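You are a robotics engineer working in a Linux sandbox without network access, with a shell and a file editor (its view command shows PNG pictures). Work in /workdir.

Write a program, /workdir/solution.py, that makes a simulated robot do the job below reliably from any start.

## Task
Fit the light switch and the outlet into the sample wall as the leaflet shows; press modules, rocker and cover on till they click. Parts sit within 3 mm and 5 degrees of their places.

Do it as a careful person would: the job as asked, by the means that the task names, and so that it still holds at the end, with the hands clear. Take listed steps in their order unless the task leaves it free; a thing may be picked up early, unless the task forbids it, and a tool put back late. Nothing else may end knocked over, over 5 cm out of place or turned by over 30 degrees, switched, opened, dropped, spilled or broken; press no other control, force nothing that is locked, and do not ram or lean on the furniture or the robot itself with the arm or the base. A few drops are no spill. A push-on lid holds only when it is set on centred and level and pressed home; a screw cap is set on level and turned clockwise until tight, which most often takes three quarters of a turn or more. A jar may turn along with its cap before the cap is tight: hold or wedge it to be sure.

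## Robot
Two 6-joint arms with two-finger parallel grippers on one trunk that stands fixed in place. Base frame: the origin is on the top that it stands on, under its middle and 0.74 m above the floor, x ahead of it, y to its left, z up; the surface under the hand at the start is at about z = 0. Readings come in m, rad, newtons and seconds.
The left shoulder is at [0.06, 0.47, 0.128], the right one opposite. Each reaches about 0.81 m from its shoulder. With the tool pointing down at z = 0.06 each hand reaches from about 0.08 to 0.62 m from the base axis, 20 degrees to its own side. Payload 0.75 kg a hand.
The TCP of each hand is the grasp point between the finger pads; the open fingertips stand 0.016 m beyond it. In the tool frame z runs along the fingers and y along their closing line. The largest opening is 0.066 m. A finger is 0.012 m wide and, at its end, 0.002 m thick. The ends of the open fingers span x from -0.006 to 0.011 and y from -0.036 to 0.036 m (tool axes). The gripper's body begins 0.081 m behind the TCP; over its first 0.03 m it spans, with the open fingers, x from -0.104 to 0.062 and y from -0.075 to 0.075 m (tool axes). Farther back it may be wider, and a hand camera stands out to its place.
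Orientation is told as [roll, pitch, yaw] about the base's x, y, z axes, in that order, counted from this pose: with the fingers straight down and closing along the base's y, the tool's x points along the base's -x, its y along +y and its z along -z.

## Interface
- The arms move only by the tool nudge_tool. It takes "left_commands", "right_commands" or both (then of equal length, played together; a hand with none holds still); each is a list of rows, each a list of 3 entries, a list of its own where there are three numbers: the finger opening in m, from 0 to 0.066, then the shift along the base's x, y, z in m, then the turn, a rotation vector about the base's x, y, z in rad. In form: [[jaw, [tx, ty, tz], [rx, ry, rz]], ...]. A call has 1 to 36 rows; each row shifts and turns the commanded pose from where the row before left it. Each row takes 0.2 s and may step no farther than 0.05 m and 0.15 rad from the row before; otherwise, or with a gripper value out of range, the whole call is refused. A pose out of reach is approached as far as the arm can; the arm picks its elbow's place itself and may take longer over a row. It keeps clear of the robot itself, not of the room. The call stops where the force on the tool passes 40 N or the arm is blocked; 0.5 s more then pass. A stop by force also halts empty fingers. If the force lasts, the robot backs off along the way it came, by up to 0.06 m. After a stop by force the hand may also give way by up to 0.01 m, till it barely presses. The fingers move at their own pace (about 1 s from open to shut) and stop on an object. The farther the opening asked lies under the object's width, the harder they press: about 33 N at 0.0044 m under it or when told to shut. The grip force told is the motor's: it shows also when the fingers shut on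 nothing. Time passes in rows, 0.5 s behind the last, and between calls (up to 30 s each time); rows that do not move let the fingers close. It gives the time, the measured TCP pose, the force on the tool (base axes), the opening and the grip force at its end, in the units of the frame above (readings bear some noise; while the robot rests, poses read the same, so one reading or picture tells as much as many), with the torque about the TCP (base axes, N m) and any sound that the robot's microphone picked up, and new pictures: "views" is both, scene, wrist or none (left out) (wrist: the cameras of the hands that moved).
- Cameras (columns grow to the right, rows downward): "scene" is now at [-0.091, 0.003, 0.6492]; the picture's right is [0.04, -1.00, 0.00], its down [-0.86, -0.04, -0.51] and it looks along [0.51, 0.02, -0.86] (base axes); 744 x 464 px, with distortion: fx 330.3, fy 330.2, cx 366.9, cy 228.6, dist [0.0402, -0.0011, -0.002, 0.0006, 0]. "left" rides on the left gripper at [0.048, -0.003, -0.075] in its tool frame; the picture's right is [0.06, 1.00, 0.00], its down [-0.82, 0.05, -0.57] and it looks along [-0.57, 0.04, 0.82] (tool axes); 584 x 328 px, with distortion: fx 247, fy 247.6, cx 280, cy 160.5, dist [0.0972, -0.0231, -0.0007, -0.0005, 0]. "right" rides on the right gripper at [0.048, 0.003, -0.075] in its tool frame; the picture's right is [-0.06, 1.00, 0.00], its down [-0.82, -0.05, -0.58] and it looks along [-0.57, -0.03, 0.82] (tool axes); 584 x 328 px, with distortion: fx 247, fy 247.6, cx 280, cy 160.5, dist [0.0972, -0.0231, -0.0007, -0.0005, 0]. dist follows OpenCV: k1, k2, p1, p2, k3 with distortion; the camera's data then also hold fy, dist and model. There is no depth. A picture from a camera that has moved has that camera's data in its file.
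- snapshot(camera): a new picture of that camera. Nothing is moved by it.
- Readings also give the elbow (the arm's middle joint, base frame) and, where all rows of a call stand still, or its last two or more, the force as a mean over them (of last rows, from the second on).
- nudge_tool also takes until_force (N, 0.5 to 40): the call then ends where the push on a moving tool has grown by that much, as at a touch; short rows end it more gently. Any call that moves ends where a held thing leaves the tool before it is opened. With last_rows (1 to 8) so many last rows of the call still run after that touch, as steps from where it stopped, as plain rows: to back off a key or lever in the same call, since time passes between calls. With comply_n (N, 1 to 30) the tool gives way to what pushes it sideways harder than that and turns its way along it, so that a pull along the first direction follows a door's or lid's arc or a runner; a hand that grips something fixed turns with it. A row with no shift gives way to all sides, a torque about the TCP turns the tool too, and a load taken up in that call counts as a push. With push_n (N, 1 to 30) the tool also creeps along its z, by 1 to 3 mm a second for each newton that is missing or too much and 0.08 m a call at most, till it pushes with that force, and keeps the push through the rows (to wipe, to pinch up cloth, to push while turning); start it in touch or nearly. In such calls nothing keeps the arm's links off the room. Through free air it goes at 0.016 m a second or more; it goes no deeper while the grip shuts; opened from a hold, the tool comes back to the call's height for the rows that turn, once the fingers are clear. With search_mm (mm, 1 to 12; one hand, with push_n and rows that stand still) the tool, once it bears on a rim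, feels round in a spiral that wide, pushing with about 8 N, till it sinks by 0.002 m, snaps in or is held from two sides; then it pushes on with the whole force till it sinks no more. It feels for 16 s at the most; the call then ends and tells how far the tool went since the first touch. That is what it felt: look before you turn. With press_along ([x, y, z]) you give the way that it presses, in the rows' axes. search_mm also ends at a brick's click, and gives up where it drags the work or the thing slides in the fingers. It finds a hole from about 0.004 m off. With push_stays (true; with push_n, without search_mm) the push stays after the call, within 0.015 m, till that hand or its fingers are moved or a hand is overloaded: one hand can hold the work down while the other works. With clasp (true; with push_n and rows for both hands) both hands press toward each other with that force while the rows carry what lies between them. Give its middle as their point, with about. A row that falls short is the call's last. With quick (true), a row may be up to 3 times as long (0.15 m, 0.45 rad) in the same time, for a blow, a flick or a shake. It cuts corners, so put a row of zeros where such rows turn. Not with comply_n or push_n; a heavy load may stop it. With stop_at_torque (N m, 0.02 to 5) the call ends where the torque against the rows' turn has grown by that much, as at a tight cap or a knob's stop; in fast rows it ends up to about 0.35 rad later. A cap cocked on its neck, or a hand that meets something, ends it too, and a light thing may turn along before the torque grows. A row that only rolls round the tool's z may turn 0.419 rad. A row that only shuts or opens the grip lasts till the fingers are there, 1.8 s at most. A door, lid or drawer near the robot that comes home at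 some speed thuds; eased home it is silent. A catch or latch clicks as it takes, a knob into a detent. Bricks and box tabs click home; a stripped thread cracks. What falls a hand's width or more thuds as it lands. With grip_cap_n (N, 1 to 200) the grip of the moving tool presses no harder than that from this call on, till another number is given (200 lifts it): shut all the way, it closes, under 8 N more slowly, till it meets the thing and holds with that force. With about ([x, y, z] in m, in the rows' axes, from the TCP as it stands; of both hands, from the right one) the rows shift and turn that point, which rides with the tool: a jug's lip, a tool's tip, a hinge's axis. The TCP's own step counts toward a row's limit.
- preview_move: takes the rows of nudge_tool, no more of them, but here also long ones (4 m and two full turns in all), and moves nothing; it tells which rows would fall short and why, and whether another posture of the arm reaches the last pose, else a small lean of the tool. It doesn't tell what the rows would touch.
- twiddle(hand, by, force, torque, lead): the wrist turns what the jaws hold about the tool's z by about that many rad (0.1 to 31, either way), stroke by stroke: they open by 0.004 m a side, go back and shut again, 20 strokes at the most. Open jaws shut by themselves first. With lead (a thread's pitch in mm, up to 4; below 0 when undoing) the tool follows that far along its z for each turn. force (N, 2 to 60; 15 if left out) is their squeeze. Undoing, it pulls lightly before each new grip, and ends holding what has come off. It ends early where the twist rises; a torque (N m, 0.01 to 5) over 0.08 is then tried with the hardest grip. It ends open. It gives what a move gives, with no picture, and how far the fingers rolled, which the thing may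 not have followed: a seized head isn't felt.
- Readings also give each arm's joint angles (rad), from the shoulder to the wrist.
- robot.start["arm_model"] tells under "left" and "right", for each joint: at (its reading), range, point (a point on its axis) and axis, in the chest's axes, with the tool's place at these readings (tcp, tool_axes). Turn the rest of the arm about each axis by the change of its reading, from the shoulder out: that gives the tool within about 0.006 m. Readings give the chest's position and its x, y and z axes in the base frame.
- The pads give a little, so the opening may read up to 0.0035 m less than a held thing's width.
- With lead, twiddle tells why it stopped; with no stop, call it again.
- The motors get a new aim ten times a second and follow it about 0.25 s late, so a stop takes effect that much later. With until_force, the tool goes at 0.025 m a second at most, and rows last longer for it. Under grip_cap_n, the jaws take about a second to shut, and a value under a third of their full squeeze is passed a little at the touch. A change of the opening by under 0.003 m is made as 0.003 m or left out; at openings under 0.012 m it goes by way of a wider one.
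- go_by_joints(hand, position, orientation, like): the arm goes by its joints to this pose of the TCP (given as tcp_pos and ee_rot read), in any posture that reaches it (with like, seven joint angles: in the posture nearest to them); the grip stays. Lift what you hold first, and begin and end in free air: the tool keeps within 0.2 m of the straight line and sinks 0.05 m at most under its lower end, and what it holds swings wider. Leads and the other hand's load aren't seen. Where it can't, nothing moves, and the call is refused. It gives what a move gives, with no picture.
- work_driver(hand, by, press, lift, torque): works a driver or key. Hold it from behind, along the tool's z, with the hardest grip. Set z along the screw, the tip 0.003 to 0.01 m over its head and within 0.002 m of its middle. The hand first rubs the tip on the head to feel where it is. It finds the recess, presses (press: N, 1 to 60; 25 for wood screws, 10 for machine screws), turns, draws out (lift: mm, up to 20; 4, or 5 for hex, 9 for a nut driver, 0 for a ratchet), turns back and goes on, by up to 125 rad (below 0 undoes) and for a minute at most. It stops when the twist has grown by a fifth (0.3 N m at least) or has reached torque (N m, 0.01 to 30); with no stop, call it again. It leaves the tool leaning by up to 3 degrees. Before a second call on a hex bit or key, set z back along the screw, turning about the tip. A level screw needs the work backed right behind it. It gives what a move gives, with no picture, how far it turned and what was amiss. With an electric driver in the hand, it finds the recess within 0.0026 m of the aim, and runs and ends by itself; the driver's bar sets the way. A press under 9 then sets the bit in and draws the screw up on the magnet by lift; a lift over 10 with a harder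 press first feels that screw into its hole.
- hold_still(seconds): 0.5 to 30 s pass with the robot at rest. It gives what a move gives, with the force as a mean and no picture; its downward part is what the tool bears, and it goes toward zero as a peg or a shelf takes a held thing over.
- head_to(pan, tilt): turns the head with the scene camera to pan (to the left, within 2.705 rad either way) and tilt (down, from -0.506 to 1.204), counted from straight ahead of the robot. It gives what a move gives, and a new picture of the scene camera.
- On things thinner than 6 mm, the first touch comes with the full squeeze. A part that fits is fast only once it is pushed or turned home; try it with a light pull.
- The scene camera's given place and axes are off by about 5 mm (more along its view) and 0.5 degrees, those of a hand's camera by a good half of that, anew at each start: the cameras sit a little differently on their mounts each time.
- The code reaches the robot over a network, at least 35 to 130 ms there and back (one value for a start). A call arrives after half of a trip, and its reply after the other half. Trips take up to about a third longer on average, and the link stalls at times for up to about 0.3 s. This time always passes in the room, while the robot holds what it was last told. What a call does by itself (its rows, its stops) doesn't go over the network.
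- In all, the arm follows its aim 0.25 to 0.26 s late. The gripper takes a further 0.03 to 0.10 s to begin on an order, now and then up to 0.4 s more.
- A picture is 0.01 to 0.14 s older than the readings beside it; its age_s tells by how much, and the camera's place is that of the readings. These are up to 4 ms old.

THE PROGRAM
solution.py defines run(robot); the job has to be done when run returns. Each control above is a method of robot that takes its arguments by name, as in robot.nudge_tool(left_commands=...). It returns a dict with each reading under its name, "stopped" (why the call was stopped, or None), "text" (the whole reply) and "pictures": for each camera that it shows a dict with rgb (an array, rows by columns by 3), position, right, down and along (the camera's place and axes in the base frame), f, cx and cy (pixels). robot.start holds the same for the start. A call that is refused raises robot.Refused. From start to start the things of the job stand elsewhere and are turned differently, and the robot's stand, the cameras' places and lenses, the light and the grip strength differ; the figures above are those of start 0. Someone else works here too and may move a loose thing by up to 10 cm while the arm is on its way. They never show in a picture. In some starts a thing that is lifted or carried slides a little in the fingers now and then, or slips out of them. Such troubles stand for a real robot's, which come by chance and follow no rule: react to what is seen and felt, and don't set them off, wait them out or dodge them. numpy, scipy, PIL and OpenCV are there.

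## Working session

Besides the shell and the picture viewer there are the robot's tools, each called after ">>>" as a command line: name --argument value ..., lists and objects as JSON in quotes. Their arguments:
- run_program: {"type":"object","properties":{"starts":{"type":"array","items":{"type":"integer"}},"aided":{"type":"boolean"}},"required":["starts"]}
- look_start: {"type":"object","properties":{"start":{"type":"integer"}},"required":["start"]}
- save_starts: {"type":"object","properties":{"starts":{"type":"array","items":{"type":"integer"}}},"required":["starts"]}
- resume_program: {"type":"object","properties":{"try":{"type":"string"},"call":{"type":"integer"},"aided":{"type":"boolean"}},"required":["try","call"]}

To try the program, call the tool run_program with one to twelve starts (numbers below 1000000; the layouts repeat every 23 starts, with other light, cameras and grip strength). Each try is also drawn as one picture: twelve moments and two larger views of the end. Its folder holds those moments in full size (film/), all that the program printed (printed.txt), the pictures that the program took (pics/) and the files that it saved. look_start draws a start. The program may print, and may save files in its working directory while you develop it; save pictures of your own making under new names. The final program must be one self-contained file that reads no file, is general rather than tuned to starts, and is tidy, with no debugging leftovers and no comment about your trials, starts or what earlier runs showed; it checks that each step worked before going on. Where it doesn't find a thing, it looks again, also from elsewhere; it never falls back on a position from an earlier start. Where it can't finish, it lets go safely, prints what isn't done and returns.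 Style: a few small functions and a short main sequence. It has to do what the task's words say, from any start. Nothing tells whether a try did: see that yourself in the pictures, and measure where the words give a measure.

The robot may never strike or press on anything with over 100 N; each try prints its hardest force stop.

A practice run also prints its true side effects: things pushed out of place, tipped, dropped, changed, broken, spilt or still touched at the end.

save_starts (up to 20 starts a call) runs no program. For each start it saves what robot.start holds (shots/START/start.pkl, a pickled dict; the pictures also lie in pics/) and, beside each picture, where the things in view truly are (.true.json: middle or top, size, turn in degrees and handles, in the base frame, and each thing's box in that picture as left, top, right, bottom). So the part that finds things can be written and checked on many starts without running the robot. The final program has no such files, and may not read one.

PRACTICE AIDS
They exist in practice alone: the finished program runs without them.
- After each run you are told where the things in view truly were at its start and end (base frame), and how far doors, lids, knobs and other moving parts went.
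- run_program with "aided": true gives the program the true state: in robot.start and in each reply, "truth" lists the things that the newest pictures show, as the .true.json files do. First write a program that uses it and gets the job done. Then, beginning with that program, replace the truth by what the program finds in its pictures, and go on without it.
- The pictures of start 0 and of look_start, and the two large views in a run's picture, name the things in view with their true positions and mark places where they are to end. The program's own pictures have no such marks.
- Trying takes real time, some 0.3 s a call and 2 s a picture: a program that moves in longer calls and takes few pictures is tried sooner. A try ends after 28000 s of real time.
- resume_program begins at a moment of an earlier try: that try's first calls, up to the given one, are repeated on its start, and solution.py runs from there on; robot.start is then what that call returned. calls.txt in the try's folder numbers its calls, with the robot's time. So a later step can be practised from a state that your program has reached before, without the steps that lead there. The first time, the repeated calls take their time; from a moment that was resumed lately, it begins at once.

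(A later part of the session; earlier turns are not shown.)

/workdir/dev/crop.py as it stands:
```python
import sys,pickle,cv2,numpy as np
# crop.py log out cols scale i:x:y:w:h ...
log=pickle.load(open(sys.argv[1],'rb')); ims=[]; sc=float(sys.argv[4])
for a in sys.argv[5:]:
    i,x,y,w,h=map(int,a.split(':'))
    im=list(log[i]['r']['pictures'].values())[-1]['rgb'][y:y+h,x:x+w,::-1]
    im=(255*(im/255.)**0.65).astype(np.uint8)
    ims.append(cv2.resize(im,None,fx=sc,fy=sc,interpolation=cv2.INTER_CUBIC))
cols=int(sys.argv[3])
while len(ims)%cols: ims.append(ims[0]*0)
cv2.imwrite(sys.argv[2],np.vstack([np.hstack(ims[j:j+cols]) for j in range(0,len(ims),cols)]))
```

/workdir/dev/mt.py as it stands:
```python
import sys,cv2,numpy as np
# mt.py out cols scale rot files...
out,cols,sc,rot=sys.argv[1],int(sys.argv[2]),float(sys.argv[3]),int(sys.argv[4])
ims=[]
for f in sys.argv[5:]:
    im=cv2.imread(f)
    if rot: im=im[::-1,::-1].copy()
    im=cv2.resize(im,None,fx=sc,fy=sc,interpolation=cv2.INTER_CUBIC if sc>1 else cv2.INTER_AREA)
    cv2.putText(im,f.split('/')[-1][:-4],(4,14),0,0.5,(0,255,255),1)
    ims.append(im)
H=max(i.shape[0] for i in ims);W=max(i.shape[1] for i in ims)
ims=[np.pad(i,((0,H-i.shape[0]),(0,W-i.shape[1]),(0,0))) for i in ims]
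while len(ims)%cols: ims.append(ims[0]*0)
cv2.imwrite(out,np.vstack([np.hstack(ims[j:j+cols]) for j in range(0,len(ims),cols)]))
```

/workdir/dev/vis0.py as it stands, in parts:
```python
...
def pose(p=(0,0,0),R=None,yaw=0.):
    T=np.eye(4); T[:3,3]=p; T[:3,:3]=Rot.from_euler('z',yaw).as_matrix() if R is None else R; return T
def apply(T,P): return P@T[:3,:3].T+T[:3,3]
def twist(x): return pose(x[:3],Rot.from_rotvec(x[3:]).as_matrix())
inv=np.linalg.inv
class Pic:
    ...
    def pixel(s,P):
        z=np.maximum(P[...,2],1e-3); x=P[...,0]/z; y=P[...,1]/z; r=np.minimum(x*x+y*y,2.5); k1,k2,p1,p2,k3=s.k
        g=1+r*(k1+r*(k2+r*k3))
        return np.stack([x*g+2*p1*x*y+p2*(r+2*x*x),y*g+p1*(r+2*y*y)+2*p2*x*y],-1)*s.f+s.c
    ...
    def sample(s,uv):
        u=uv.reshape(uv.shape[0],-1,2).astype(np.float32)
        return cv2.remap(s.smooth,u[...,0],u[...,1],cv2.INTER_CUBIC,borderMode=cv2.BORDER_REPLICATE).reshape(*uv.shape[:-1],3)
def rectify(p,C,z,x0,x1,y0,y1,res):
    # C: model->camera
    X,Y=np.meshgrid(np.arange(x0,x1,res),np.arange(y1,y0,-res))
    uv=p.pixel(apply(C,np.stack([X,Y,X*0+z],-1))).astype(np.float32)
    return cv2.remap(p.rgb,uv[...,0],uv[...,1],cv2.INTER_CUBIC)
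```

View /workdir/dev/a.png

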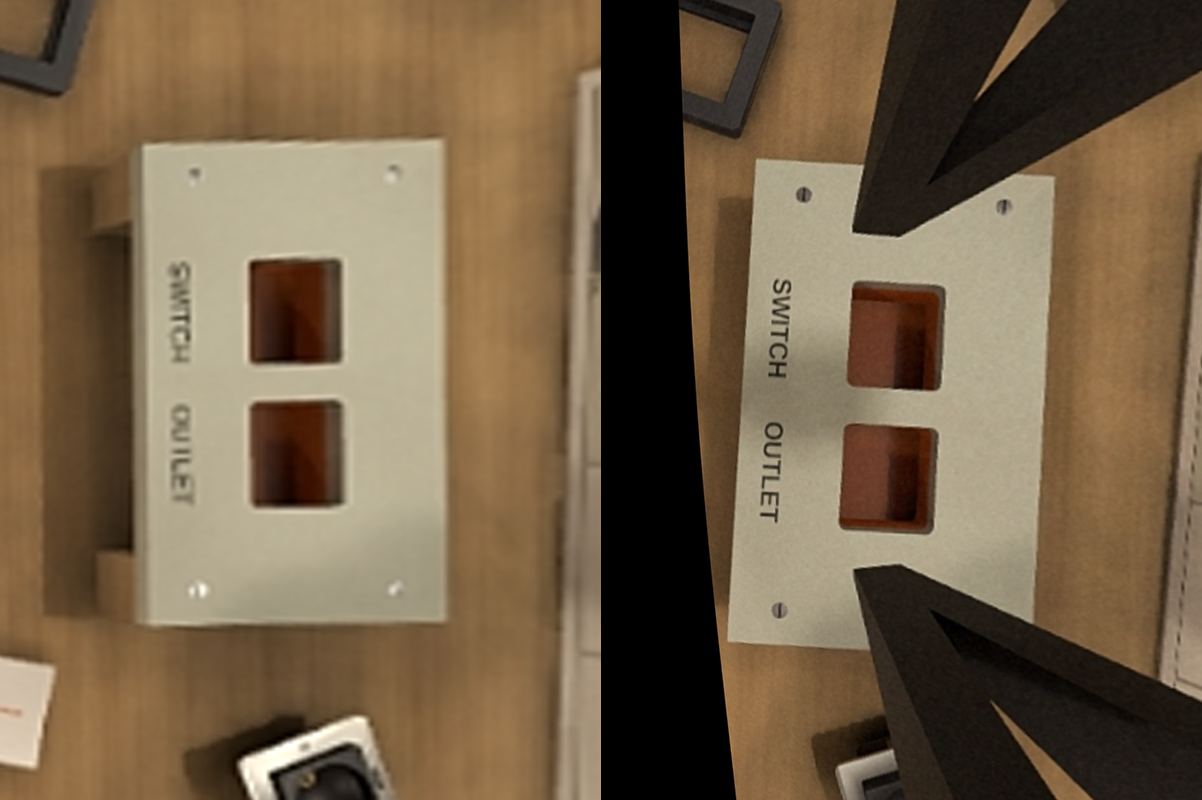

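```bash
cd /workdir; cat > dev/vis1.py <<'E'
from vis0 import *
MM=1e-3
def line(a,b,z,look,facing=0,step=2.):
    a,b=np.array(a,float),np.array(b,float); L=np.linalg.norm(b-a); t=(b-a)/L; n=max(int(L/step),1)
    P=a+np.outer((np.arange(n)+.5)/n,b-a)
    return np.c_[P*MM,np.tile([z*MM,t[1],-t[0],0,facing,*look],(n,1))]
def rect(hx,hy,z,look,facing=0,x=0,skip=3.,step=2.,n=None):
    out=[]
    for k,(a,b) in enumerate([((-hx+skip,-hy),(hx-skip,-hy)),((hx,-hy+skip),(hx,hy-skip)),((hx-skip,hy),(-hx+skip,hy)),((-hx,hy-skip),(-hx,-hy+skip))]):
        L=np.hypot(a[0]-b[0],a[1]-b[1])
        out.append(line((a[0]+x,a[1]),(b[0]+x,b[1]),z,look,facing,step if n is None else L/(n+.01)))
    return np.vstack(out)
def circle(r,z,look,x=0,y=0,n=32,facing=0):
    a=np.arange(n)*2*np.pi/n; c,s=np.cos(a),np.sin(a)
    return np.c_[(x+r*c)*MM,(y+r*s)*MM,np.full(n,z*MM),c,s,0*c,np.tile([facing,*look],(n,1))]
def feats(c):
    c=np.maximum(c,0)+8
    return np.stack([np.log(c.mean(-1)),np.log(c[...,2]/c[...,0])],-1)
def hidden(P,eye,boxes):
    h=np.zeros(len(P),bool)
    for lo,hi in boxes:
        d=eye-P; d=np.where(np.abs(d)<1e-9,1e-9,d)
        a,b=(np.array(lo)*MM-P)/d,(np.array(hi)*MM-P)/d
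        t0,t1=np.minimum(a,b).max(1),np.maximum(a,b).min(1)
        h|=(t1>np.maximum(t0,0.004))
    return h
def finger_mask(pic):
    d=(pic.smooth.max(-1)<55).astype(np.uint8); d[:85]=0
    n,l=cv2.connectedComponents(cv2.morphologyEx(d,cv2.MORPH_OPEN,np.ones((5,5))))
    m=np.isin(l,[k for k in (l[320,40],l[320,540],l[150,5],l[160,578]) if k])
    return cv2.dilate(m.astype(np.uint8),np.ones((9,9)))>0
def project(pic,C,E):
    uv=pic.pixel(apply(C,E[:,:3])); t=pic.pixel(apply(C,E[:,:3]+1e-4*np.c_[-E[:,4],E[:,3],0*E[:,3]]))-uv
    t/=np.linalg.norm(t,axis=1,keepdims=True)+1e-12; n=np.c_[-t[:,1],t[:,0]]
    return uv,t,n
def visible(pic,C,E,boxes,mask):
    eye=inv(C)[:3,3]; P=E[:,:3]; d=eye-P; toward=(d*E[:,3:6]).sum(1)/np.linalg.norm(d,axis=1)
    uv=pic.pixel(apply(C,P)); H,W=pic.rgb.shape[:2]
    ok=(uv>3).all(1)&(uv<[W-4,H-4]).all(1)&(apply(C,P)[:,2]>0.02)&(E[:,6]*toward>=0)&~hidden(P,eye,boxes)
    if mask is not None:
        i=np.clip(uv,0,[W-1,H-1]).astype(int); ok&=~mask[i[:,1],i[:,0]]
    return ok
def match(pic,C,E,reach):
    uv,t,n=project(pic,C,E)
    s=np.arange(-reach-2,reach+2.01,0.5)
    prof=np.mean([pic.sample(uv[:,None]+n[:,None]*s[None,:,None]+k*t[:,None]) for k in (-1,0,1)],0)
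    g=np.linalg.norm(prof[:,2:]-prof[:,:-2],axis=2)[:,2:-2]
    f=feats(prof); resp=((f[:,:-8]-f[:,8:])*E[:,None,7:9]).sum(2)
    peak=(g[:,1:-1]>=g[:,:-2])&(g[:,1:-1]>g[:,2:])&(g[:,1:-1]>2.5)
    s=s[4:-4]; score=np.where(peak&(resp>0.12),np.minimum(resp,0.6)*np.sqrt(g[:,1:-1])*np.exp(-.5*(s/reach)**2*2),0)
    k=score.argmax(1); i=np.arange(len(E)); a,b,c=g[i,k],g[i,k+1],g[i,k+2]
    off=s[k]+0.25*(a-c)/np.minimum(a-2*b+c,-1e-6)
    ok=score[i,k]>0
    return uv+n*np.where(ok,off,0)[:,None],n,ok
def fit(pic,C,E,boxes=(),mask=None,reaches=(8,5,3,2,2),sig=(10,10,10,5,5,5)):
    C0=C; W=1/(np.array(sig)*[MM,MM,MM,*[np.pi/180]*3])
    for reach in reaches:
        vis=visible(pic,C,E,boxes,mask); e=E[vis]
        q,n,ok=match(pic,C,e,reach); P,q,n=e[ok,:3],q[ok],n[ok]
        for it in range(4):
            res=lambda C:((pic.pixel(apply(C,P))-q)*n).sum(1)
            r=res(C); J=np.stack([(res(C@twist(d))-r)/1e-5 for d in np.eye(6)*1e-5],1)
            sc=max(reach*0.4/(1+it*.5),0.4); w=1/(1+(r/sc)**2)**2/sc**2/4
            D=inv(C0)@C; x=np.r_[D[:3,3],Rot.from_matrix(D[:3,:3]).as_rotvec()]
            A=J.T@(J*w[:,None])+np.diag(W**2)
            C=C@twist(-np.linalg.solve(A,J.T@(w*r)+W**2*x))
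    r=res(C); idx=np.where(vis)[0][ok]; good=np.abs(r)<1
    return C,dict(idx=idx,q=q,n=n,r=r,vis=vis,frac=good.sum()/max(vis.sum(),1),sd=np.sqrt(np.diag(inv(A))))
def coarse(pic,C,E,boxes,mask,span,turn,step=3,dturn=3):
    e=E[visible(pic,C,E,boxes,None)]; e=e[::max(len(e)//90,1)]
    F=cv2.GaussianBlur(feats(pic.rgb),(0,0),1.5); best=(-1,None)
    g=np.arange(-span,span+.1,step)*MM; D=np.stack(np.meshgrid(g,g,[0]),-1).reshape(-1,3)
    H,W=F.shape[:2]
    def at(uv):
        return F[np.clip(uv[...,1],0,H-1).astype(int),np.clip(uv[...,0],0,W-1).astype(int)]
    for a in np.radians(np.arange(-turn,turn+.1,dturn)):
        Ca=C@pose(yaw=a); n=project(pic,Ca,e)[2]*4
        uv=pic.pixel(apply(Ca,e[None,:,:3]+D[:,None]))+.5
        r=np.clip(((at(uv-n)-at(uv+n))*e[:,7:9]).sum(-1),-0.1,0.5)
        if mask is not None: r*=~mask[np.clip(uv[...,1],0,H-1).astype(int),np.clip(uv[...,0],0,W-1).astype(int)]
        s=r.mean(1); k=s.argmax()
        if s[k]>best[0]: best=(s[k],Ca@pose(D[k]))
    return best[1]
def draw(pic,C,E,info=None,sc=2):
    im=cv2.resize(pic.rgb.astype(np.uint8)[...,::-1],None,fx=sc,fy=sc,interpolation=cv2.INTER_CUBIC)
    uv=(pic.pixel(apply(C,E[:,:3]))+.5)*sc-.5
    good=set(info['idx'][np.abs(info['r'])<1]) if info else ()
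    for i,u in enumerate(uv):
        if info and not info['vis'][i]: continue
        cv2.circle(im,tuple(np.round(u*4).astype(int)),4,(0,255,0) if i in good else (0,0,255),-1,cv2.LINE_AA,2)
    return im
E
cat > dev/cal.py <<'E'
import sys,pickle; sys.path.insert(0,'dev')
from vis1 import *
from scipy.optimize import least_squares
np.set_printoptions(linewidth=200,suppress=True,precision=2)
log=pickle.load(open('runs/005_start6/log.pkl','rb'))
PALE=(0,1);DARK=(-1,0);BRIGHT=(1,0);WARM=(0,-1)
def wall(d): return np.vstack([rect(d['a'],d['b'],0,PALE,-1,n=30),rect(d['a'],d['b'],-d['t'],PALE,1,n=30),*[rect(d['hx'],d['hy'],0,(-1,-.5),x=x,skip=5,n=15) for x in(-35.5,35.5)],*[circle(d['r'],0,DARK,x*d['sx'],y*d['sy'],12) for x in(-1,1) for y in (-1,1)]]),[]
def switch(d): return np.vstack([rect(35,35,d['zp'],PALE,-1,n=25,skip=4),rect(35,35,d['zp']-d['tp'],PALE,1,n=25,skip=4),rect(d['c'],d['c'],d['zt'],PALE,-1,n=18),rect(d['c'],d['c'],d['zp'],PALE,1,n=18),rect(d['px'],d['py'],36,WARM,n=8,skip=1.5)]),[((-23,-23,28),(23,23,35))]
def frame(d): return np.vstack([rect(76,40.5,d['zo'],(-.5,.5),-1,n=30,skip=5),rect(76,40.5,0,(-.5,.5),1,n=30,skip=5),*[rect(d['w'],d['w'],10.5,DARK,-1,x=x,n=15) for x in(-35.5,35.5)],*[rect(d['lx'],d['ly'],0,(.5,-.5),-1,x=x,n=15) for x in(-35.5,35.5)],*[rect(d['w'],d['w'],10.5,(.5,-.5),1,x=x,n=15) for x in(-35.5,35.5)],*[rect(d['lx'],d['ly'],d['lz'],(.5,-.5),1,x=x,n=15) for x in(-35.5,35.5)]]),[((-76,-40,0),(76,-28.5,10)),((-76,28.5,0),(76,40,10)),((-7,-40,0),(7,40,10)),((-76,-40,0),(-64,40,10)),((64,-40,0),(76,40,10))]
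def rocker(d): return np.vstack([rect(27.5,27.5,10.5,PALE,-1,n=20),rect(27.5,27.5,10.5,BRIGHT,1,n=20),rect(d['b'],d['b'],d['z0'],PALE,1,n=20),rect(d['lx'],d['ly'],10.5,(-1,-1),n=8,skip=0.)]),[]
def cover(d): return np.vstack([rect(27.5,27.5,20,PALE,-1,n=20),rect(27.5,27.5,20,BRIGHT,1,n=20),rect(d['b'],d['b'],d['z0'],PALE,1,n=20),circle(d['r'],20,DARK,n=40)]),[]
jobs={'wall':(wall,dict(a=120,b=75,t=12,hx=26.5,hy=23.5,r=4,sx=104,sy=50),[3,4,5,6,7,8,9,10,11],pose((0.295,0.05,0.05),yaw=-np.pi/2+0.02)),
'switch':(switch,dict(zp=28,tp=2,c=24,zt=36,px=11,py=15),[80,81,82,83],pose((0.442,0.31,0),yaw=np.radians(-149))),
'frame':(frame,dict(zo=10,w=28,lx=25,ly=25,lz=3),[87,88,89,90],pose((0.147,0.269,0),yaw=np.radians(164))),
'rocker':(rocker,dict(b=27,z0=0,lx=15,ly=.8),[101,102,103,104],pose((0.165,-0.118,0),yaw=np.radians(-12))),
'cover':(cover,dict(b=27,z0=11,r=19.5),[108,109,110,111],pose((0.208,-0.252,0),yaw=np.radians(143)))}
for name in sys.argv[1:]:
    f,d,idx,T=jobs[name]; pics=[Pic(list(log[i]['r']['pictures'].values())[0]) for i in idx]; masks=[finger_mask(p) for p in pics]
    E,B=f(d); Cs=[fit(p,coarse(p,inv(p.T)@T,E,B,m,30,9),E,B,m,(14,8,5))[0] for p,m in zip(pics,masks)]
    for it in range(3):
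        E,B=f(d); out=[fit(p,C,E,B,m,(4,3,2)) for p,C,m in zip(pics,Cs,masks)]; Cs=[o[0] for o in out]; keys=list(d)
        def res(x):
            E=f(dict(zip(keys,x)))[0]; r=[]
            for k,(p,(C,i)) in enumerate(zip(pics,out)):
                r.append(((p.pixel(apply(C@twist(x[len(keys)+6*k:][:6]*1e-3),E[i['idx'],:3]))-i['q'])*i['n']).sum(1))
            return np.concatenate(r)
        s=least_squares(res,np.r_[list(d.values()),np.zeros(6*len(pics))],loss='cauchy',f_scale=0.3); d=dict(zip(keys,s.x))
        Cs=[C@twist(s.x[len(keys)+6*k:][:6]*1e-3) for k,C in enumerate(Cs)]
    print(name,{k:round(float(v),2) for k,v in d.items()},np.median(np.abs(s.fun)))
    for p,(C,i) in zip(pics,out):
        M=p.T@C; print('  ',M[:3,3]*1e3,np.degrees(Rot.from_matrix(M[:3,:3]@T[:3,:3].T).as_rotvec()),round(i['frac'],2),i['sd']*1e3)
    ims=[draw(p,C,E,i,1.5) for p,(C,i) in zip(pics,out)][:4]
    if name!='wall': ims=[i[:300,220:660] for i in ims]; cv2.imwrite(f'dev/c_{name}.png',np.hstack(ims))
    else: cv2.imwrite(f'dev/c_{name}.png',np.vstack([np.hstack(ims[:2]),np.hstack(ims[2:])]))
E
python3 dev/cal.py wall switch frame rocker cover; python3 dev/mt.py dev/a.png 1 1 0 dev/c_switch.png dev/c_frame.png dev/c_rocker.png dev/c_cover.png
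```

```text
wall {'a': 119.67, 'b': 74.83, 't': 12.49, 'hx': 26.38, 'hy': 23.41, 'r': 3.82, 'sx': 103.14, 'sy': 50.01} 0.0654764043570382
   [295.05  45.67  52.05] [-0.04  0.18 -4.53] 0.96 [0.12 0.12 0.24 3.54 3.84 1.84]
   [295.08  46.56  52.55] [-0.93  0.25 -4.48] 0.99 [0.11 0.08 0.19 3.92 2.9  1.04]
   [296.08  48.99  52.  ] [-0.    0.   -4.44] 1.0 [0.09 0.07 0.09 1.83 1.38 1.02]
   [296.17  47.94  49.89] [ 1.68  0.05 -4.02] 0.97 [0.1  0.13 0.11 1.66 2.23 2.6 ]
   [295.56  50.82  51.35] [ 0.69 -0.55 -4.39] 0.98 [0.08 0.12 0.15 2.77 1.46 1.54]
   [298.02  52.45  52.22] [-0.24 -0.02 -4.65] 1.0 [0.12 0.1  0.33 4.41 2.98 1.56]
   [298.65  52.56  51.43] [-0.4  -1.68 -3.96] 0.98 [0.2  0.08 0.19 2.75 1.5  1.49]
   [296.72  44.69  51.5 ] [-0.14  0.31 -4.51] 0.95 [0.08 0.09 0.19 3.38 1.65 1.32]
   [293.66  48.53  51.73] [-0.13  0.12 -4.54] 0.99 [0.07 0.08 0.09 1.63 1.07 0.99]
switch {'zp': 27.87, 'tp': 0.64, 'c': 24.03, 'zt': 33.69, 'px': 11.1, 'py': 14.14} 0.1269838111949563
   [439.38 313.84   0.48] [-0.15  0.81 -3.83] 0.84 [0.17 0.17 0.16 6.45 6.13 2.42]
   [439.67 314.    -0.45] [ 0.27 -0.31 -3.54] 0.88 [0.14 0.18 0.16 4.3  5.31 2.57]
   [442.89 313.87  -1.15] [-0.08 -1.19 -3.49] 0.9 [0.19 0.23 0.21 3.85 5.55 3.25]
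   [444.07 311.69  -3.04] [-1.01 -1.85 -3.24] 0.95 [0.56 0.38 0.28 3.9  4.51 5.19]
frame {'zo': 10.27, 'w': 27.92, 'lx': 24.55, 'ly': 23.5, 'lz': 2.58} 0.0936785770695433
   [141.73 268.45   0.58] [-1.14  0.22 -3.71] 0.91 [ 0.1   0.07  0.32 12.1   5.55  1.9 ]
   [140.95 269.11  -0.28] [ 0.37  0.08 -3.58] 0.91 [0.22 0.08 0.33 7.5  3.19 1.91]
   [142.03 271.18  -1.43] [ 0.78 -0.93 -3.39] 0.85 [0.21 0.13 0.29 5.75 2.81 2.1 ]
   [143.66 271.59  -1.8 ] [ 0.64 -1.78 -3.1 ] 0.95 [0.15 0.22 0.21 2.83 2.2  2.47]
rocker {'b': 26.99, 'z0': -0.92, 'lx': 14.98, 'ly': 0.78} 0.13553554349913835
   [ 163.3  -117.48   -2.97] [ 0.71 -0.4   0.77] 1.0 [ 0.15  0.15  0.3  18.54 18.1   3.98]
   [ 160.24 -114.66   -1.58] [ 0.53 -0.34  1.6 ] 0.98 [ 0.12  0.1   0.23 12.82  6.71  3.72]
   [ 159.62 -114.48   -0.88] [ 1.52 -0.67  2.42] 0.8 [0.22 0.26 0.43 8.73 7.27 4.11]
   [ 160.94 -113.79    3.09] [ 1.77 -1.05  1.87] 0.86 [0.1  0.56 0.32 4.51 7.49 7.43]
cover {'b': 27.5, 'z0': 10.76, 'r': 19.08} 0.08838468198100047
   [ 206.99 -252.89   -2.26] [ 0.06 -2.1   0.47] 0.99 [ 0.34  0.3   0.31 17.19 21.17  3.83]
   [ 205.08 -248.62   -1.06] [ 0.64 -1.54  1.31] 0.99 [ 0.19  0.19  0.26 10.56  6.58  3.65]
   [ 203.96 -248.94   -0.65] [ 0.76 -1.    1.63] 0.89 [0.26 0.18 0.31 8.43 6.3  4.54]
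   [ 201.13 -249.86    0.36] [ 0.36 -1.09  2.03] 0.98 [0.12 0.43 0.24 3.9  5.98 5.6 ]
```

View /workdir/dev/a.png

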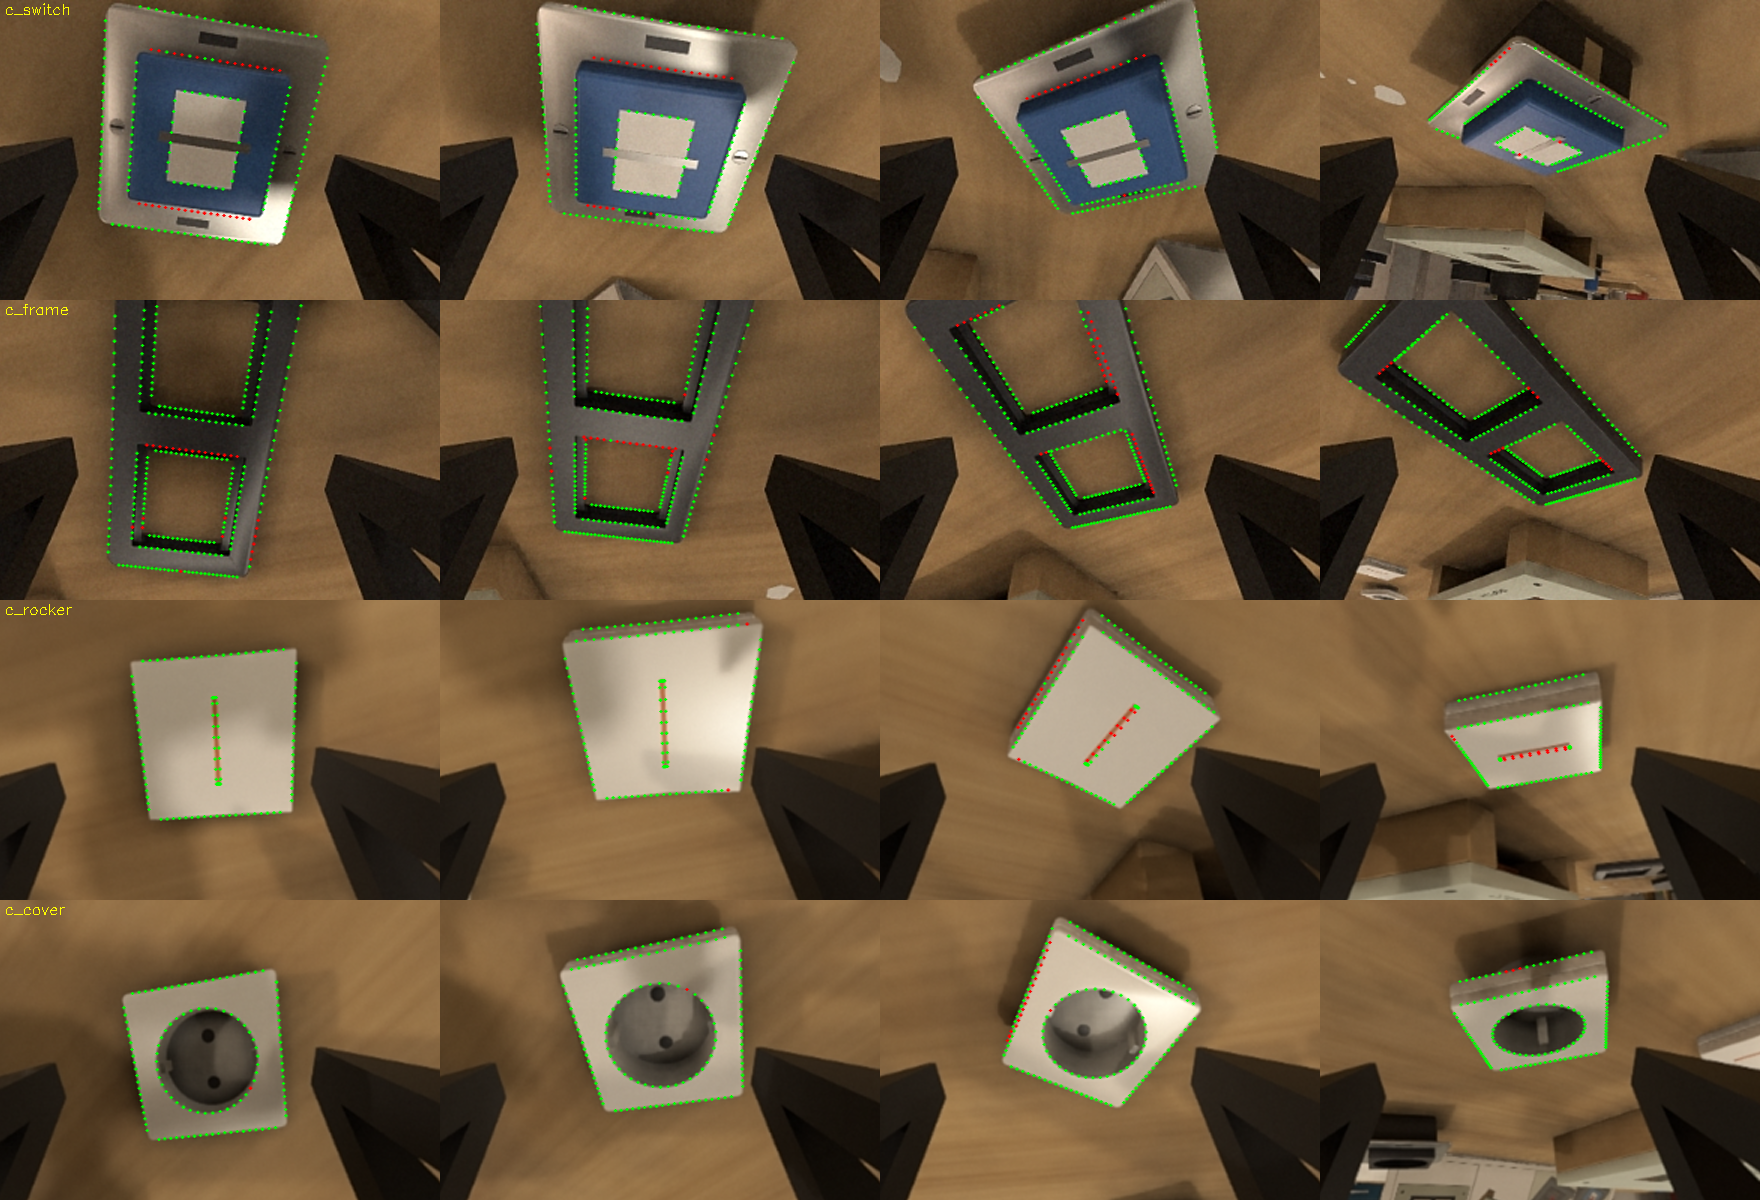

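```bash
cd /workdir; python3 - <<'E'
import re
s=open('dev/cal.py').read()
s=s.replace("rect(d['c'],d['c'],d['zt'],PALE,-1,n=18),rect(d['c'],d['c'],d['zp'],PALE,1,n=18)","rect(d['c'],d['cy'],d['zt'],PALE,-1,n=18),rect(d['c'],d['cy'],d['zp'],PALE,1,n=18)").replace("zp=28,tp=2,c=24,zt=36,px=11,py=15","zp=28,tp=1.5,c=24,cy=23,zt=35,px=11,py=14")
open('dev/cal.py','w').write(s)
E
cat >> dev/cal.py <<'E'
    if name=='wall':
        ims=[rectify(p,C,0,-0.075,0.075,-0.07,-0.04,0.0001) for p,C in zip(pics,Cs)]
        im=np.vstack([ims[2],ims[8]]).clip(0,255).astype(np.uint8)[...,::-1].copy()
        for x in range(-70,71,10): cv2.line(im,((x+75)*10,0),((x+75)*10,600),(255,0,0),1); cv2.putText(im,str(x),((x+75)*10+2,20),0,.5,(255,0,0))
        for y in (-45,-50,-55,-60,-65): cv2.line(im,(0,(-40-y)*10),(1500,(-40-y)*10),(255,0,0),1)
        cv2.imwrite('dev/text.png',im)
E
python3 dev/cal.py wall switch | grep -v '^  '; python3 dev/crop.py runs/005_start6/log.pkl dev/b.png 2 6 11:150:80:130:60 11:330:80:130:60 16:220:80:130:60 15:220:80:130:60 101:140:80:130:60 101:330:80:130:60
```

```text
wall {'a': 119.67, 'b': 74.83, 't': 12.49, 'hx': 26.38, 'hy': 23.41, 'r': 3.82, 'sx': 103.14, 'sy': 50.01} 0.0654764043570382
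switch {'zp': 27.65, 'tp': 0.08, 'c': 23.87, 'cy': 22.97, 'zt': 34.61, 'px': 11.08, 'py': 14.1} 0.1338828804189865
```

View /workdir/dev/text.png

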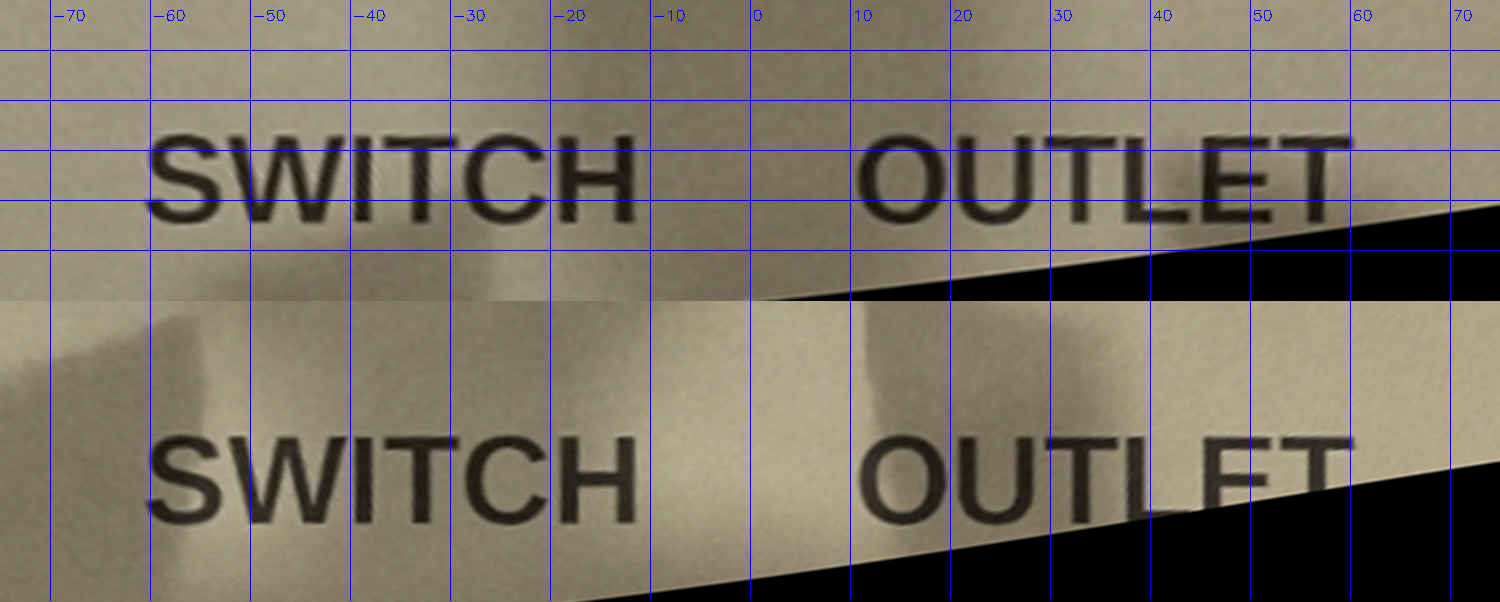

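View /workdir/dev/b.png

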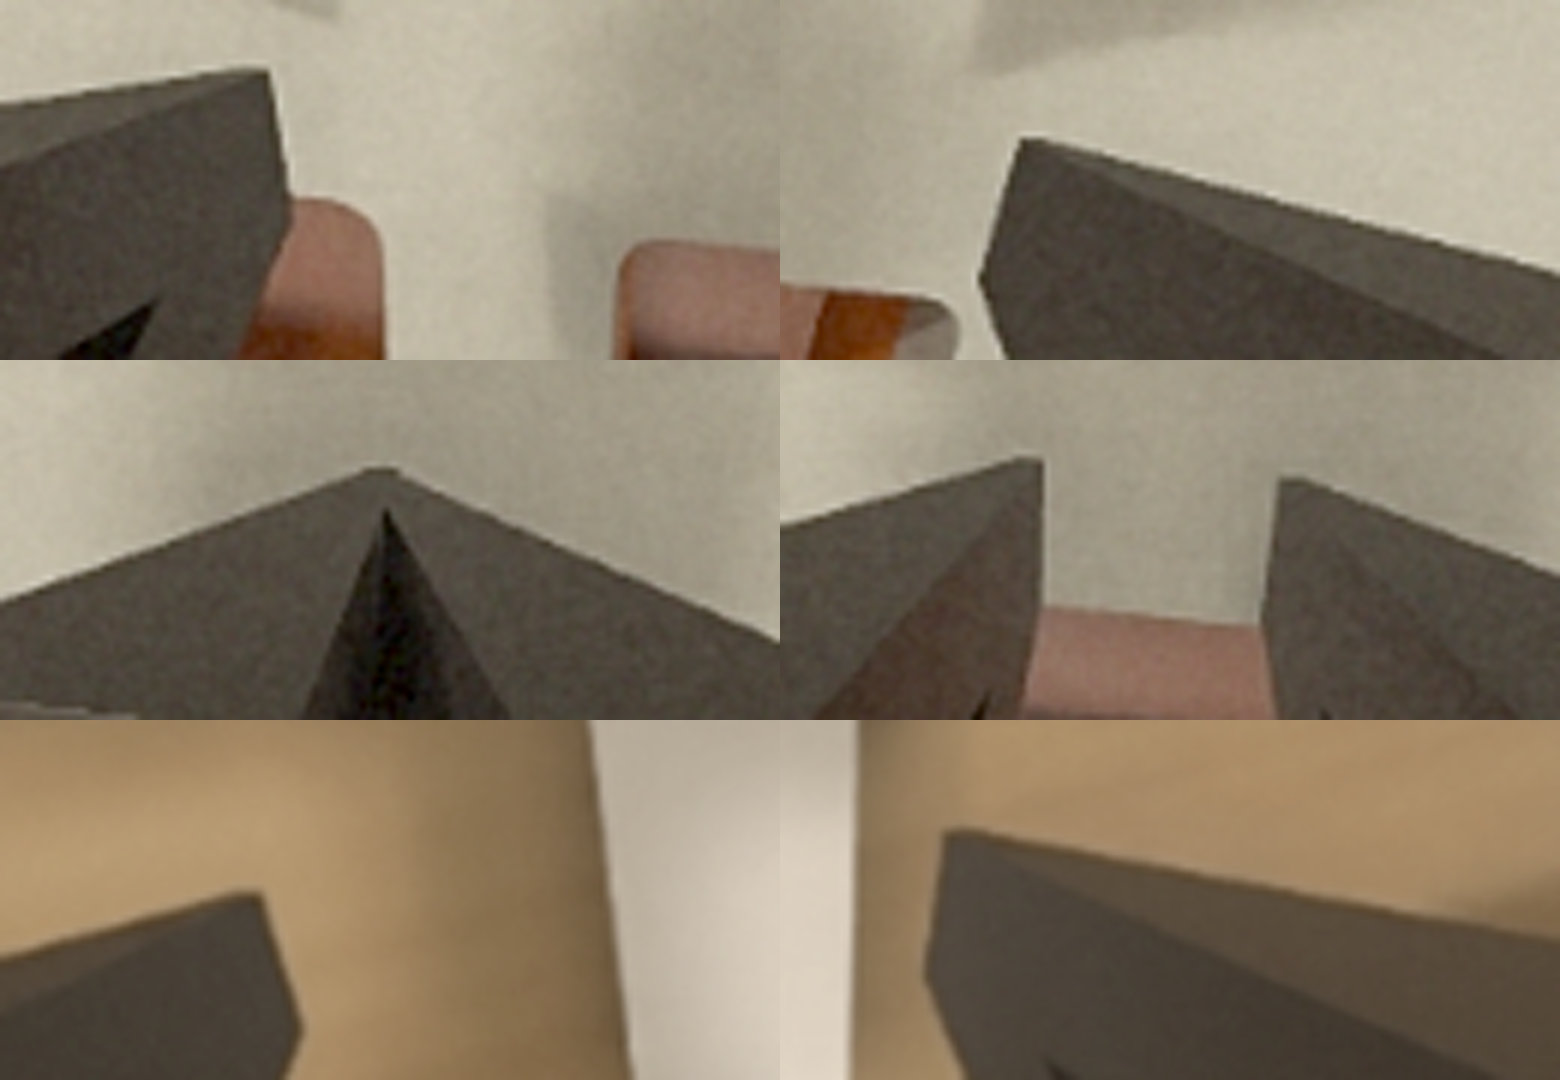

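```bash
cd /workdir; cat > dev/calf.py <<'E'
import sys,pickle; sys.path.insert(0,'dev')
from vis1 import *
import vis1
from scipy.optimize import least_squares
np.set_printoptions(linewidth=200,suppress=True,precision=2)
R0=np.diag([-1.,1,-1])
def project(pic,C,E):
    uv=pic.pixel(apply(C,E[:,:3])); t=pic.pixel(apply(C,E[:,:3]+1e-4*E[:,3:6]))-uv
    t/=np.linalg.norm(t,axis=1,keepdims=True)+1e-12; return uv,t,np.c_[-t[:,1],t[:,0]]
vis1.project=project
def seg(a,b,n):
    a,b=np.array(a)*MM,np.array(b)*MM; t=(b-a)/np.linalg.norm(b-a)
    return np.c_[a+np.outer((np.arange(n)+.5)/n,b-a),np.tile([*t,0,-1,0],(n,1))]
# hand frame: origin between the fingertips, z up, x away from the camera
def fingers(d,jaw):
    out=[]
    for s in (1,-1):
        j=jaw*500; y=s*j
        L=[((-4,y,0),(4,y,0),10),((d['x2']+d['s2']*2,y,2),(d['x2']+d['s2']*30,y,30),14),
           ((d['x1']+d['s1']*22,s*(j+d['t']+d['sy']*22),22),(d['x1']+d['s1']*2,s*(j+d['t']+d['sy']*2),2),14)]
        out+=[seg(a,b,n) if s==-1 else seg(b,a,n) for a,b,n in L]
    return np.vstack(out)
data=[]
def add(r,h):
    p=Pic(r['pictures'][h]); T=pose(r[h+'_tcp_pos'],Rot.from_euler('xyz',r[h+'_ee_rot']).as_matrix())@pose((0,0,-0.016))
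    data.append((p,inv(p.T)@T,r[h+'_grip_width'],h))
for i in range(40):
    r=pickle.load(open(f'shots/{i}/start.pkl','rb')); add(r,'left'); add(r,'right')
log=pickle.load(open('runs/005_start6/log.pkl','rb'))
for i in (11,12,13,14,15): add(log[i]['r'],'left')
d=dict(x2=5,s2=0.3,x1=-5.5,s1=-0.3,t=1.5,sy=0.4); keys=list(d)
def draw2():
    ims=[]
    for k in (0,1,2,3,80,83):
        p=data[k][0]; ims.append(draw(p,Cs[k],fingers(d,data[k][2]),out[k][1],2)[120:460,200:960])
    cv2.imwrite('dev/a.png',np.vstack([np.hstack(ims[i:i+2]) for i in (0,2,4)]))
Cs=[c for _,c,_,_ in data]
for it in range(5):
    out=[fit(p,c0,fingers(d,j),(),None,(16,10,6,3,2) if it<4 else (14,8,5,3,2),(3,3,3,.4,.4,.4)) for (p,c0,j,h) in data]; Cs=[o[0] for o in out]
    sel=[k for k in range(len(data)) if k<12 or k>=80]
    def res(x):
        dd=dict(zip(keys,x)); r=[]
        for m,k in enumerate(sel):
            p,c0,j,h=data[k]; i=out[k][1]; m=min(m,12); y=x[6+6*m:][:6]
            r.append(((p.pixel(apply(c0@twist(y*1e-3),fingers(dd,j)[i['idx'],:3]))-i['q'])*i['n']).sum(1)); r.append(y/[3,3,3,5,5,5]*.3)
        return np.concatenate(r)
    s=least_squares(res,np.r_[list(d.values()),np.zeros(78)],loss='soft_l1',f_scale=0.5,max_nfev=15); d=dict(zip(keys,s.x))
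    print({k:round(float(v),3) for k,v in d.items()},np.median(np.abs(s.fun)),np.mean([o[1]['frac'] for o in out]))
D=np.array([np.r_[(inv(c0)@C)[:3,3]*1e3,np.degrees(Rot.from_matrix((inv(c0)@C)[:3,:3]).as_rotvec()),o[1]['frac']] for (p,c0,j,h),C,o in zip(data,Cs,out)])
print(D[0:80:2].mean(0),D[0:80:2].std(0));print(D[1:80:2].mean(0),D[1:80:2].std(0));print(D[80:]); print(np.sort(D[:,6])[:10],np.abs(D).max(0))
draw2()
E
python3 dev/calf.py
```

```text
{'x2': 4.271, 's2': 0.351, 'x1': -5.512, 's1': -0.908, 't': 1.336, 'sy': -1.6} 0.1430203811048402 0.05356037151702786
{'x2': 4.424, 's2': 0.324, 'x1': -5.124, 's1': -0.657, 't': 1.595, 'sy': -0.958} 0.264930414863604 0.07167182662538699
{'x2': 4.657, 's2': 0.319, 'x1': -2.021, 's1': -0.438, 't': 11.344, 'sy': -0.419} 0.30886390134840813 0.08931888544891639
{'x2': 3.93, 's2': 0.375, 'x1': -1.501, 's1': -0.484, 't': 11.463, 'sy': -0.443} 0.14800906393183372 0.05464396284829722
{'x2': 2.214, 's2': 0.442, 'x1': -3.652, 's1': -0.514, 't': 10.58, 'sy': 0.15} 0.08408124954590734 0.05572755417956657
[ 0.04 -0.16 -0.12  0.    0.   -0.    0.06] [0.62 0.95 0.38 0.02 0.01 0.01 0.05]
[ 0.13 -0.29 -0.18 -0.    0.   -0.    0.05] [0.64 0.92 0.4  0.01 0.01 0.01 0.06]
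[[-0.    0.76  0.3   0.   -0.    0.    0.07]
 [ 0.65  1.81  0.99  0.01  0.01 -0.02  0.11]
 [ 0.19  0.6   0.32 -0.01  0.    0.01  0.11]
 [-2.28 -0.14 -1.05  0.01 -0.01 -0.01  0.03]
 [-0.78 -0.34 -0.17  0.   -0.01 -0.    0.09]]
[0. 0. 0. 0. 0. 0. 0. 0. 0. 0.] [3.34 2.55 1.62 0.05 0.07 0.03 0.25]
```

View /workdir/dev/a.png

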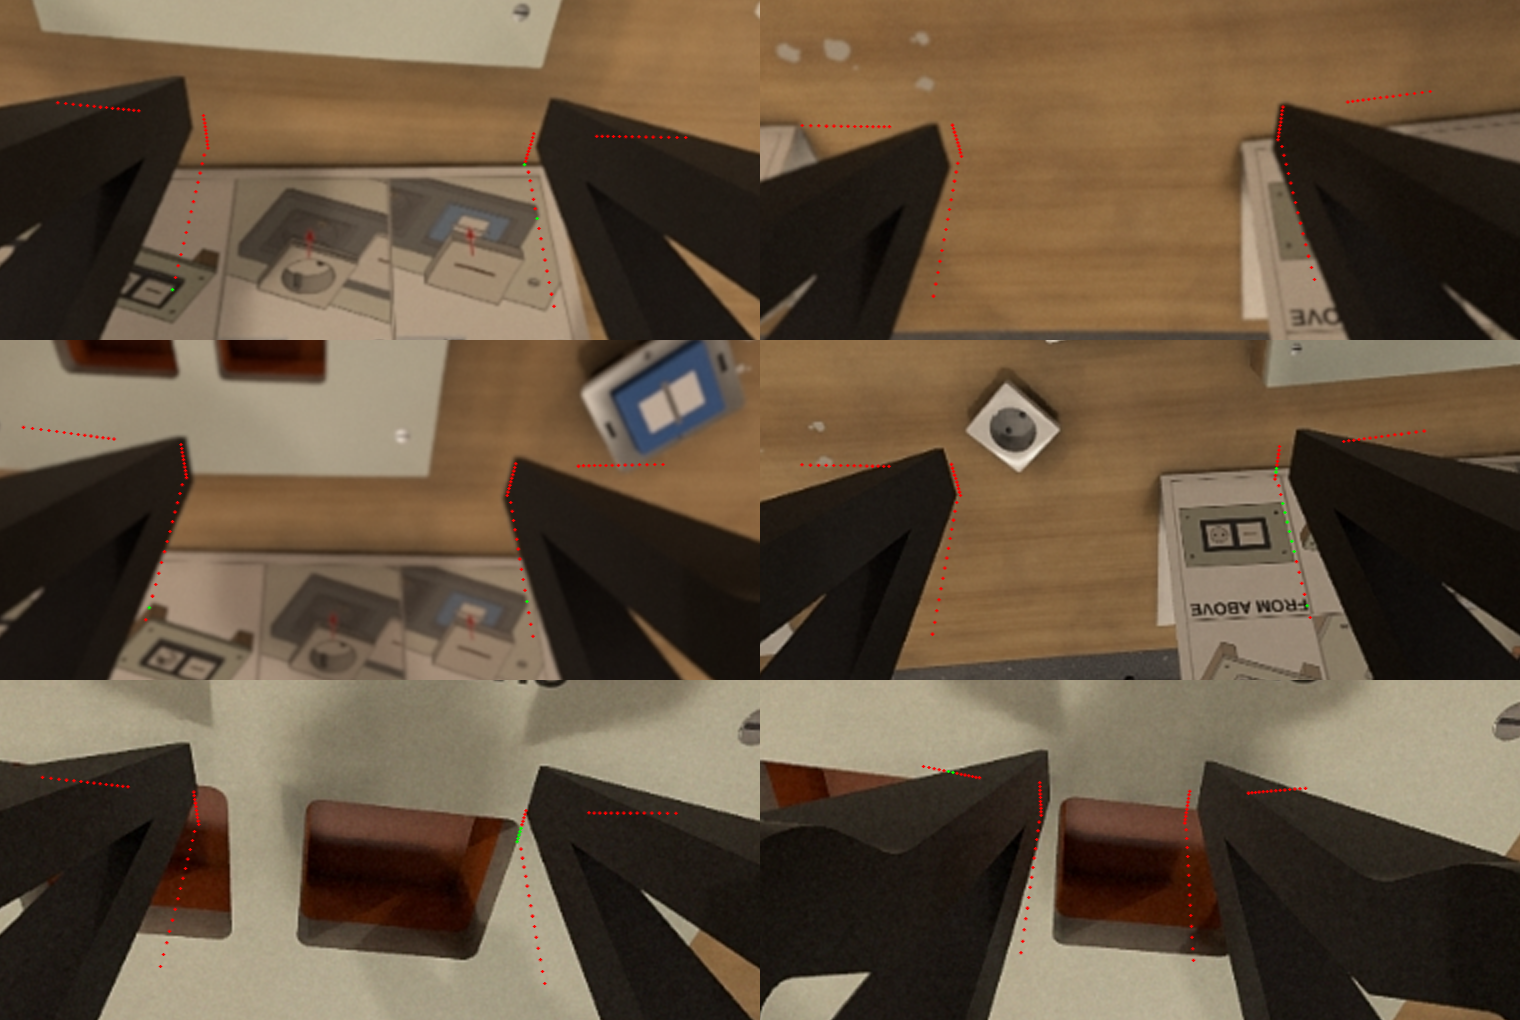

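```bash
cd /workdir; python3 - <<'E'
s=open('dev/calf.py').read()
s=s.replace("if s==-1 else","if s==1 else")
s=s.replace("d=dict(x2=5,s2=0.3,x1=-5.5,s1=-0.3,t=1.5,sy=0.4); keys=list(d)","""p,c0,j,h=data[80]; E=inv(c0)
for uv in [(194.5,91.5),(198.5,116),(140,240),(100,106)]:
    r=E[:3,:3]@p.ray([uv])[0]; print(uv,(E[:3,3]+r*(-0.033-E[1,3])/r[1])*1e3)
for uv in [(370,103),(363,126)]:
    r=E[:3,:3]@p.ray([uv])[0]; print(uv,(E[:3,3]+r*(0.033-E[1,3])/r[1])*1e3)
d=dict(x2=5,s2=0.1,x1=-6,s1=-0.2,t=1.5,sy=0.4); keys=list(d)""")
open('dev/calf.py','w').write(s)
E
python3 dev/calf.py
```

```text
(194.5, 91.5) [-11.43 -33.    -4.16]
(198.5, 116) [ -1.09 -33.    -4.48]
(140, 240) [  6.23 -33.    50.73]
(100, 106) [-26.96 -33.    47.31]
(370, 103) [-13.84  33.     3.21]
(363, 126) [-4.41 33.    2.99]
{'x2': 2.042, 's2': 0.157, 'x1': -7.84, 's1': -0.39, 't': 1.662, 'sy': -0.24} 0.47673826616223103 0.786532507739938
{'x2': 1.267, 's2': 0.177, 'x1': -8.755, 's1': -0.369, 't': 1.574, 'sy': -0.226} 0.4017471608892385 0.8537151702786379
{'x2': 1.272, 's2': 0.163, 'x1': -8.724, 's1': -0.347, 't': 1.384, 'sy': -0.118} 0.22785536205049822 0.8362229102167179
{'x2': 0.91, 's2': 0.161, 'x1': -9.017, 's1': -0.38, 't': 1.21, 'sy': -0.253} 0.9254266791170191 0.8521671826625385
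{'x2': 1.373, 's2': 0.153, 'x1': -8.837, 's1': -0.329, 't': 0.578, 'sy': -0.061} 0.5420887892442958 0.7835913312693499
[-0.13 -0.63 -0.72  0.08  0.   -0.12  0.83] [1.98 1.54 2.42 0.09 0.07 0.15 0.13]
[ 0.11 -0.1   0.53 -0.1   0.01  0.06  0.77] [1.95 1.75 1.81 0.09 0.08 0.12 0.18]
[[-3.49  1.2  -0.68  0.2   0.22 -0.28  0.83]
 [-3.81  1.66 -0.2   0.2   0.02 -0.27  0.83]
 [-3.82  1.66  0.36 -0.17  0.01  0.01  0.61]
 [-2.17  1.02  0.36  0.01 -0.02 -0.01  0.21]
 [-0.27  1.32  0.78  0.02 -0.   -0.01  0.14]]
[0.14 0.21 0.25 0.28 0.37 0.37 0.41 0.41 0.47 0.54] [5.28 4.23 6.06 0.33 0.22 0.38 0.95]
```

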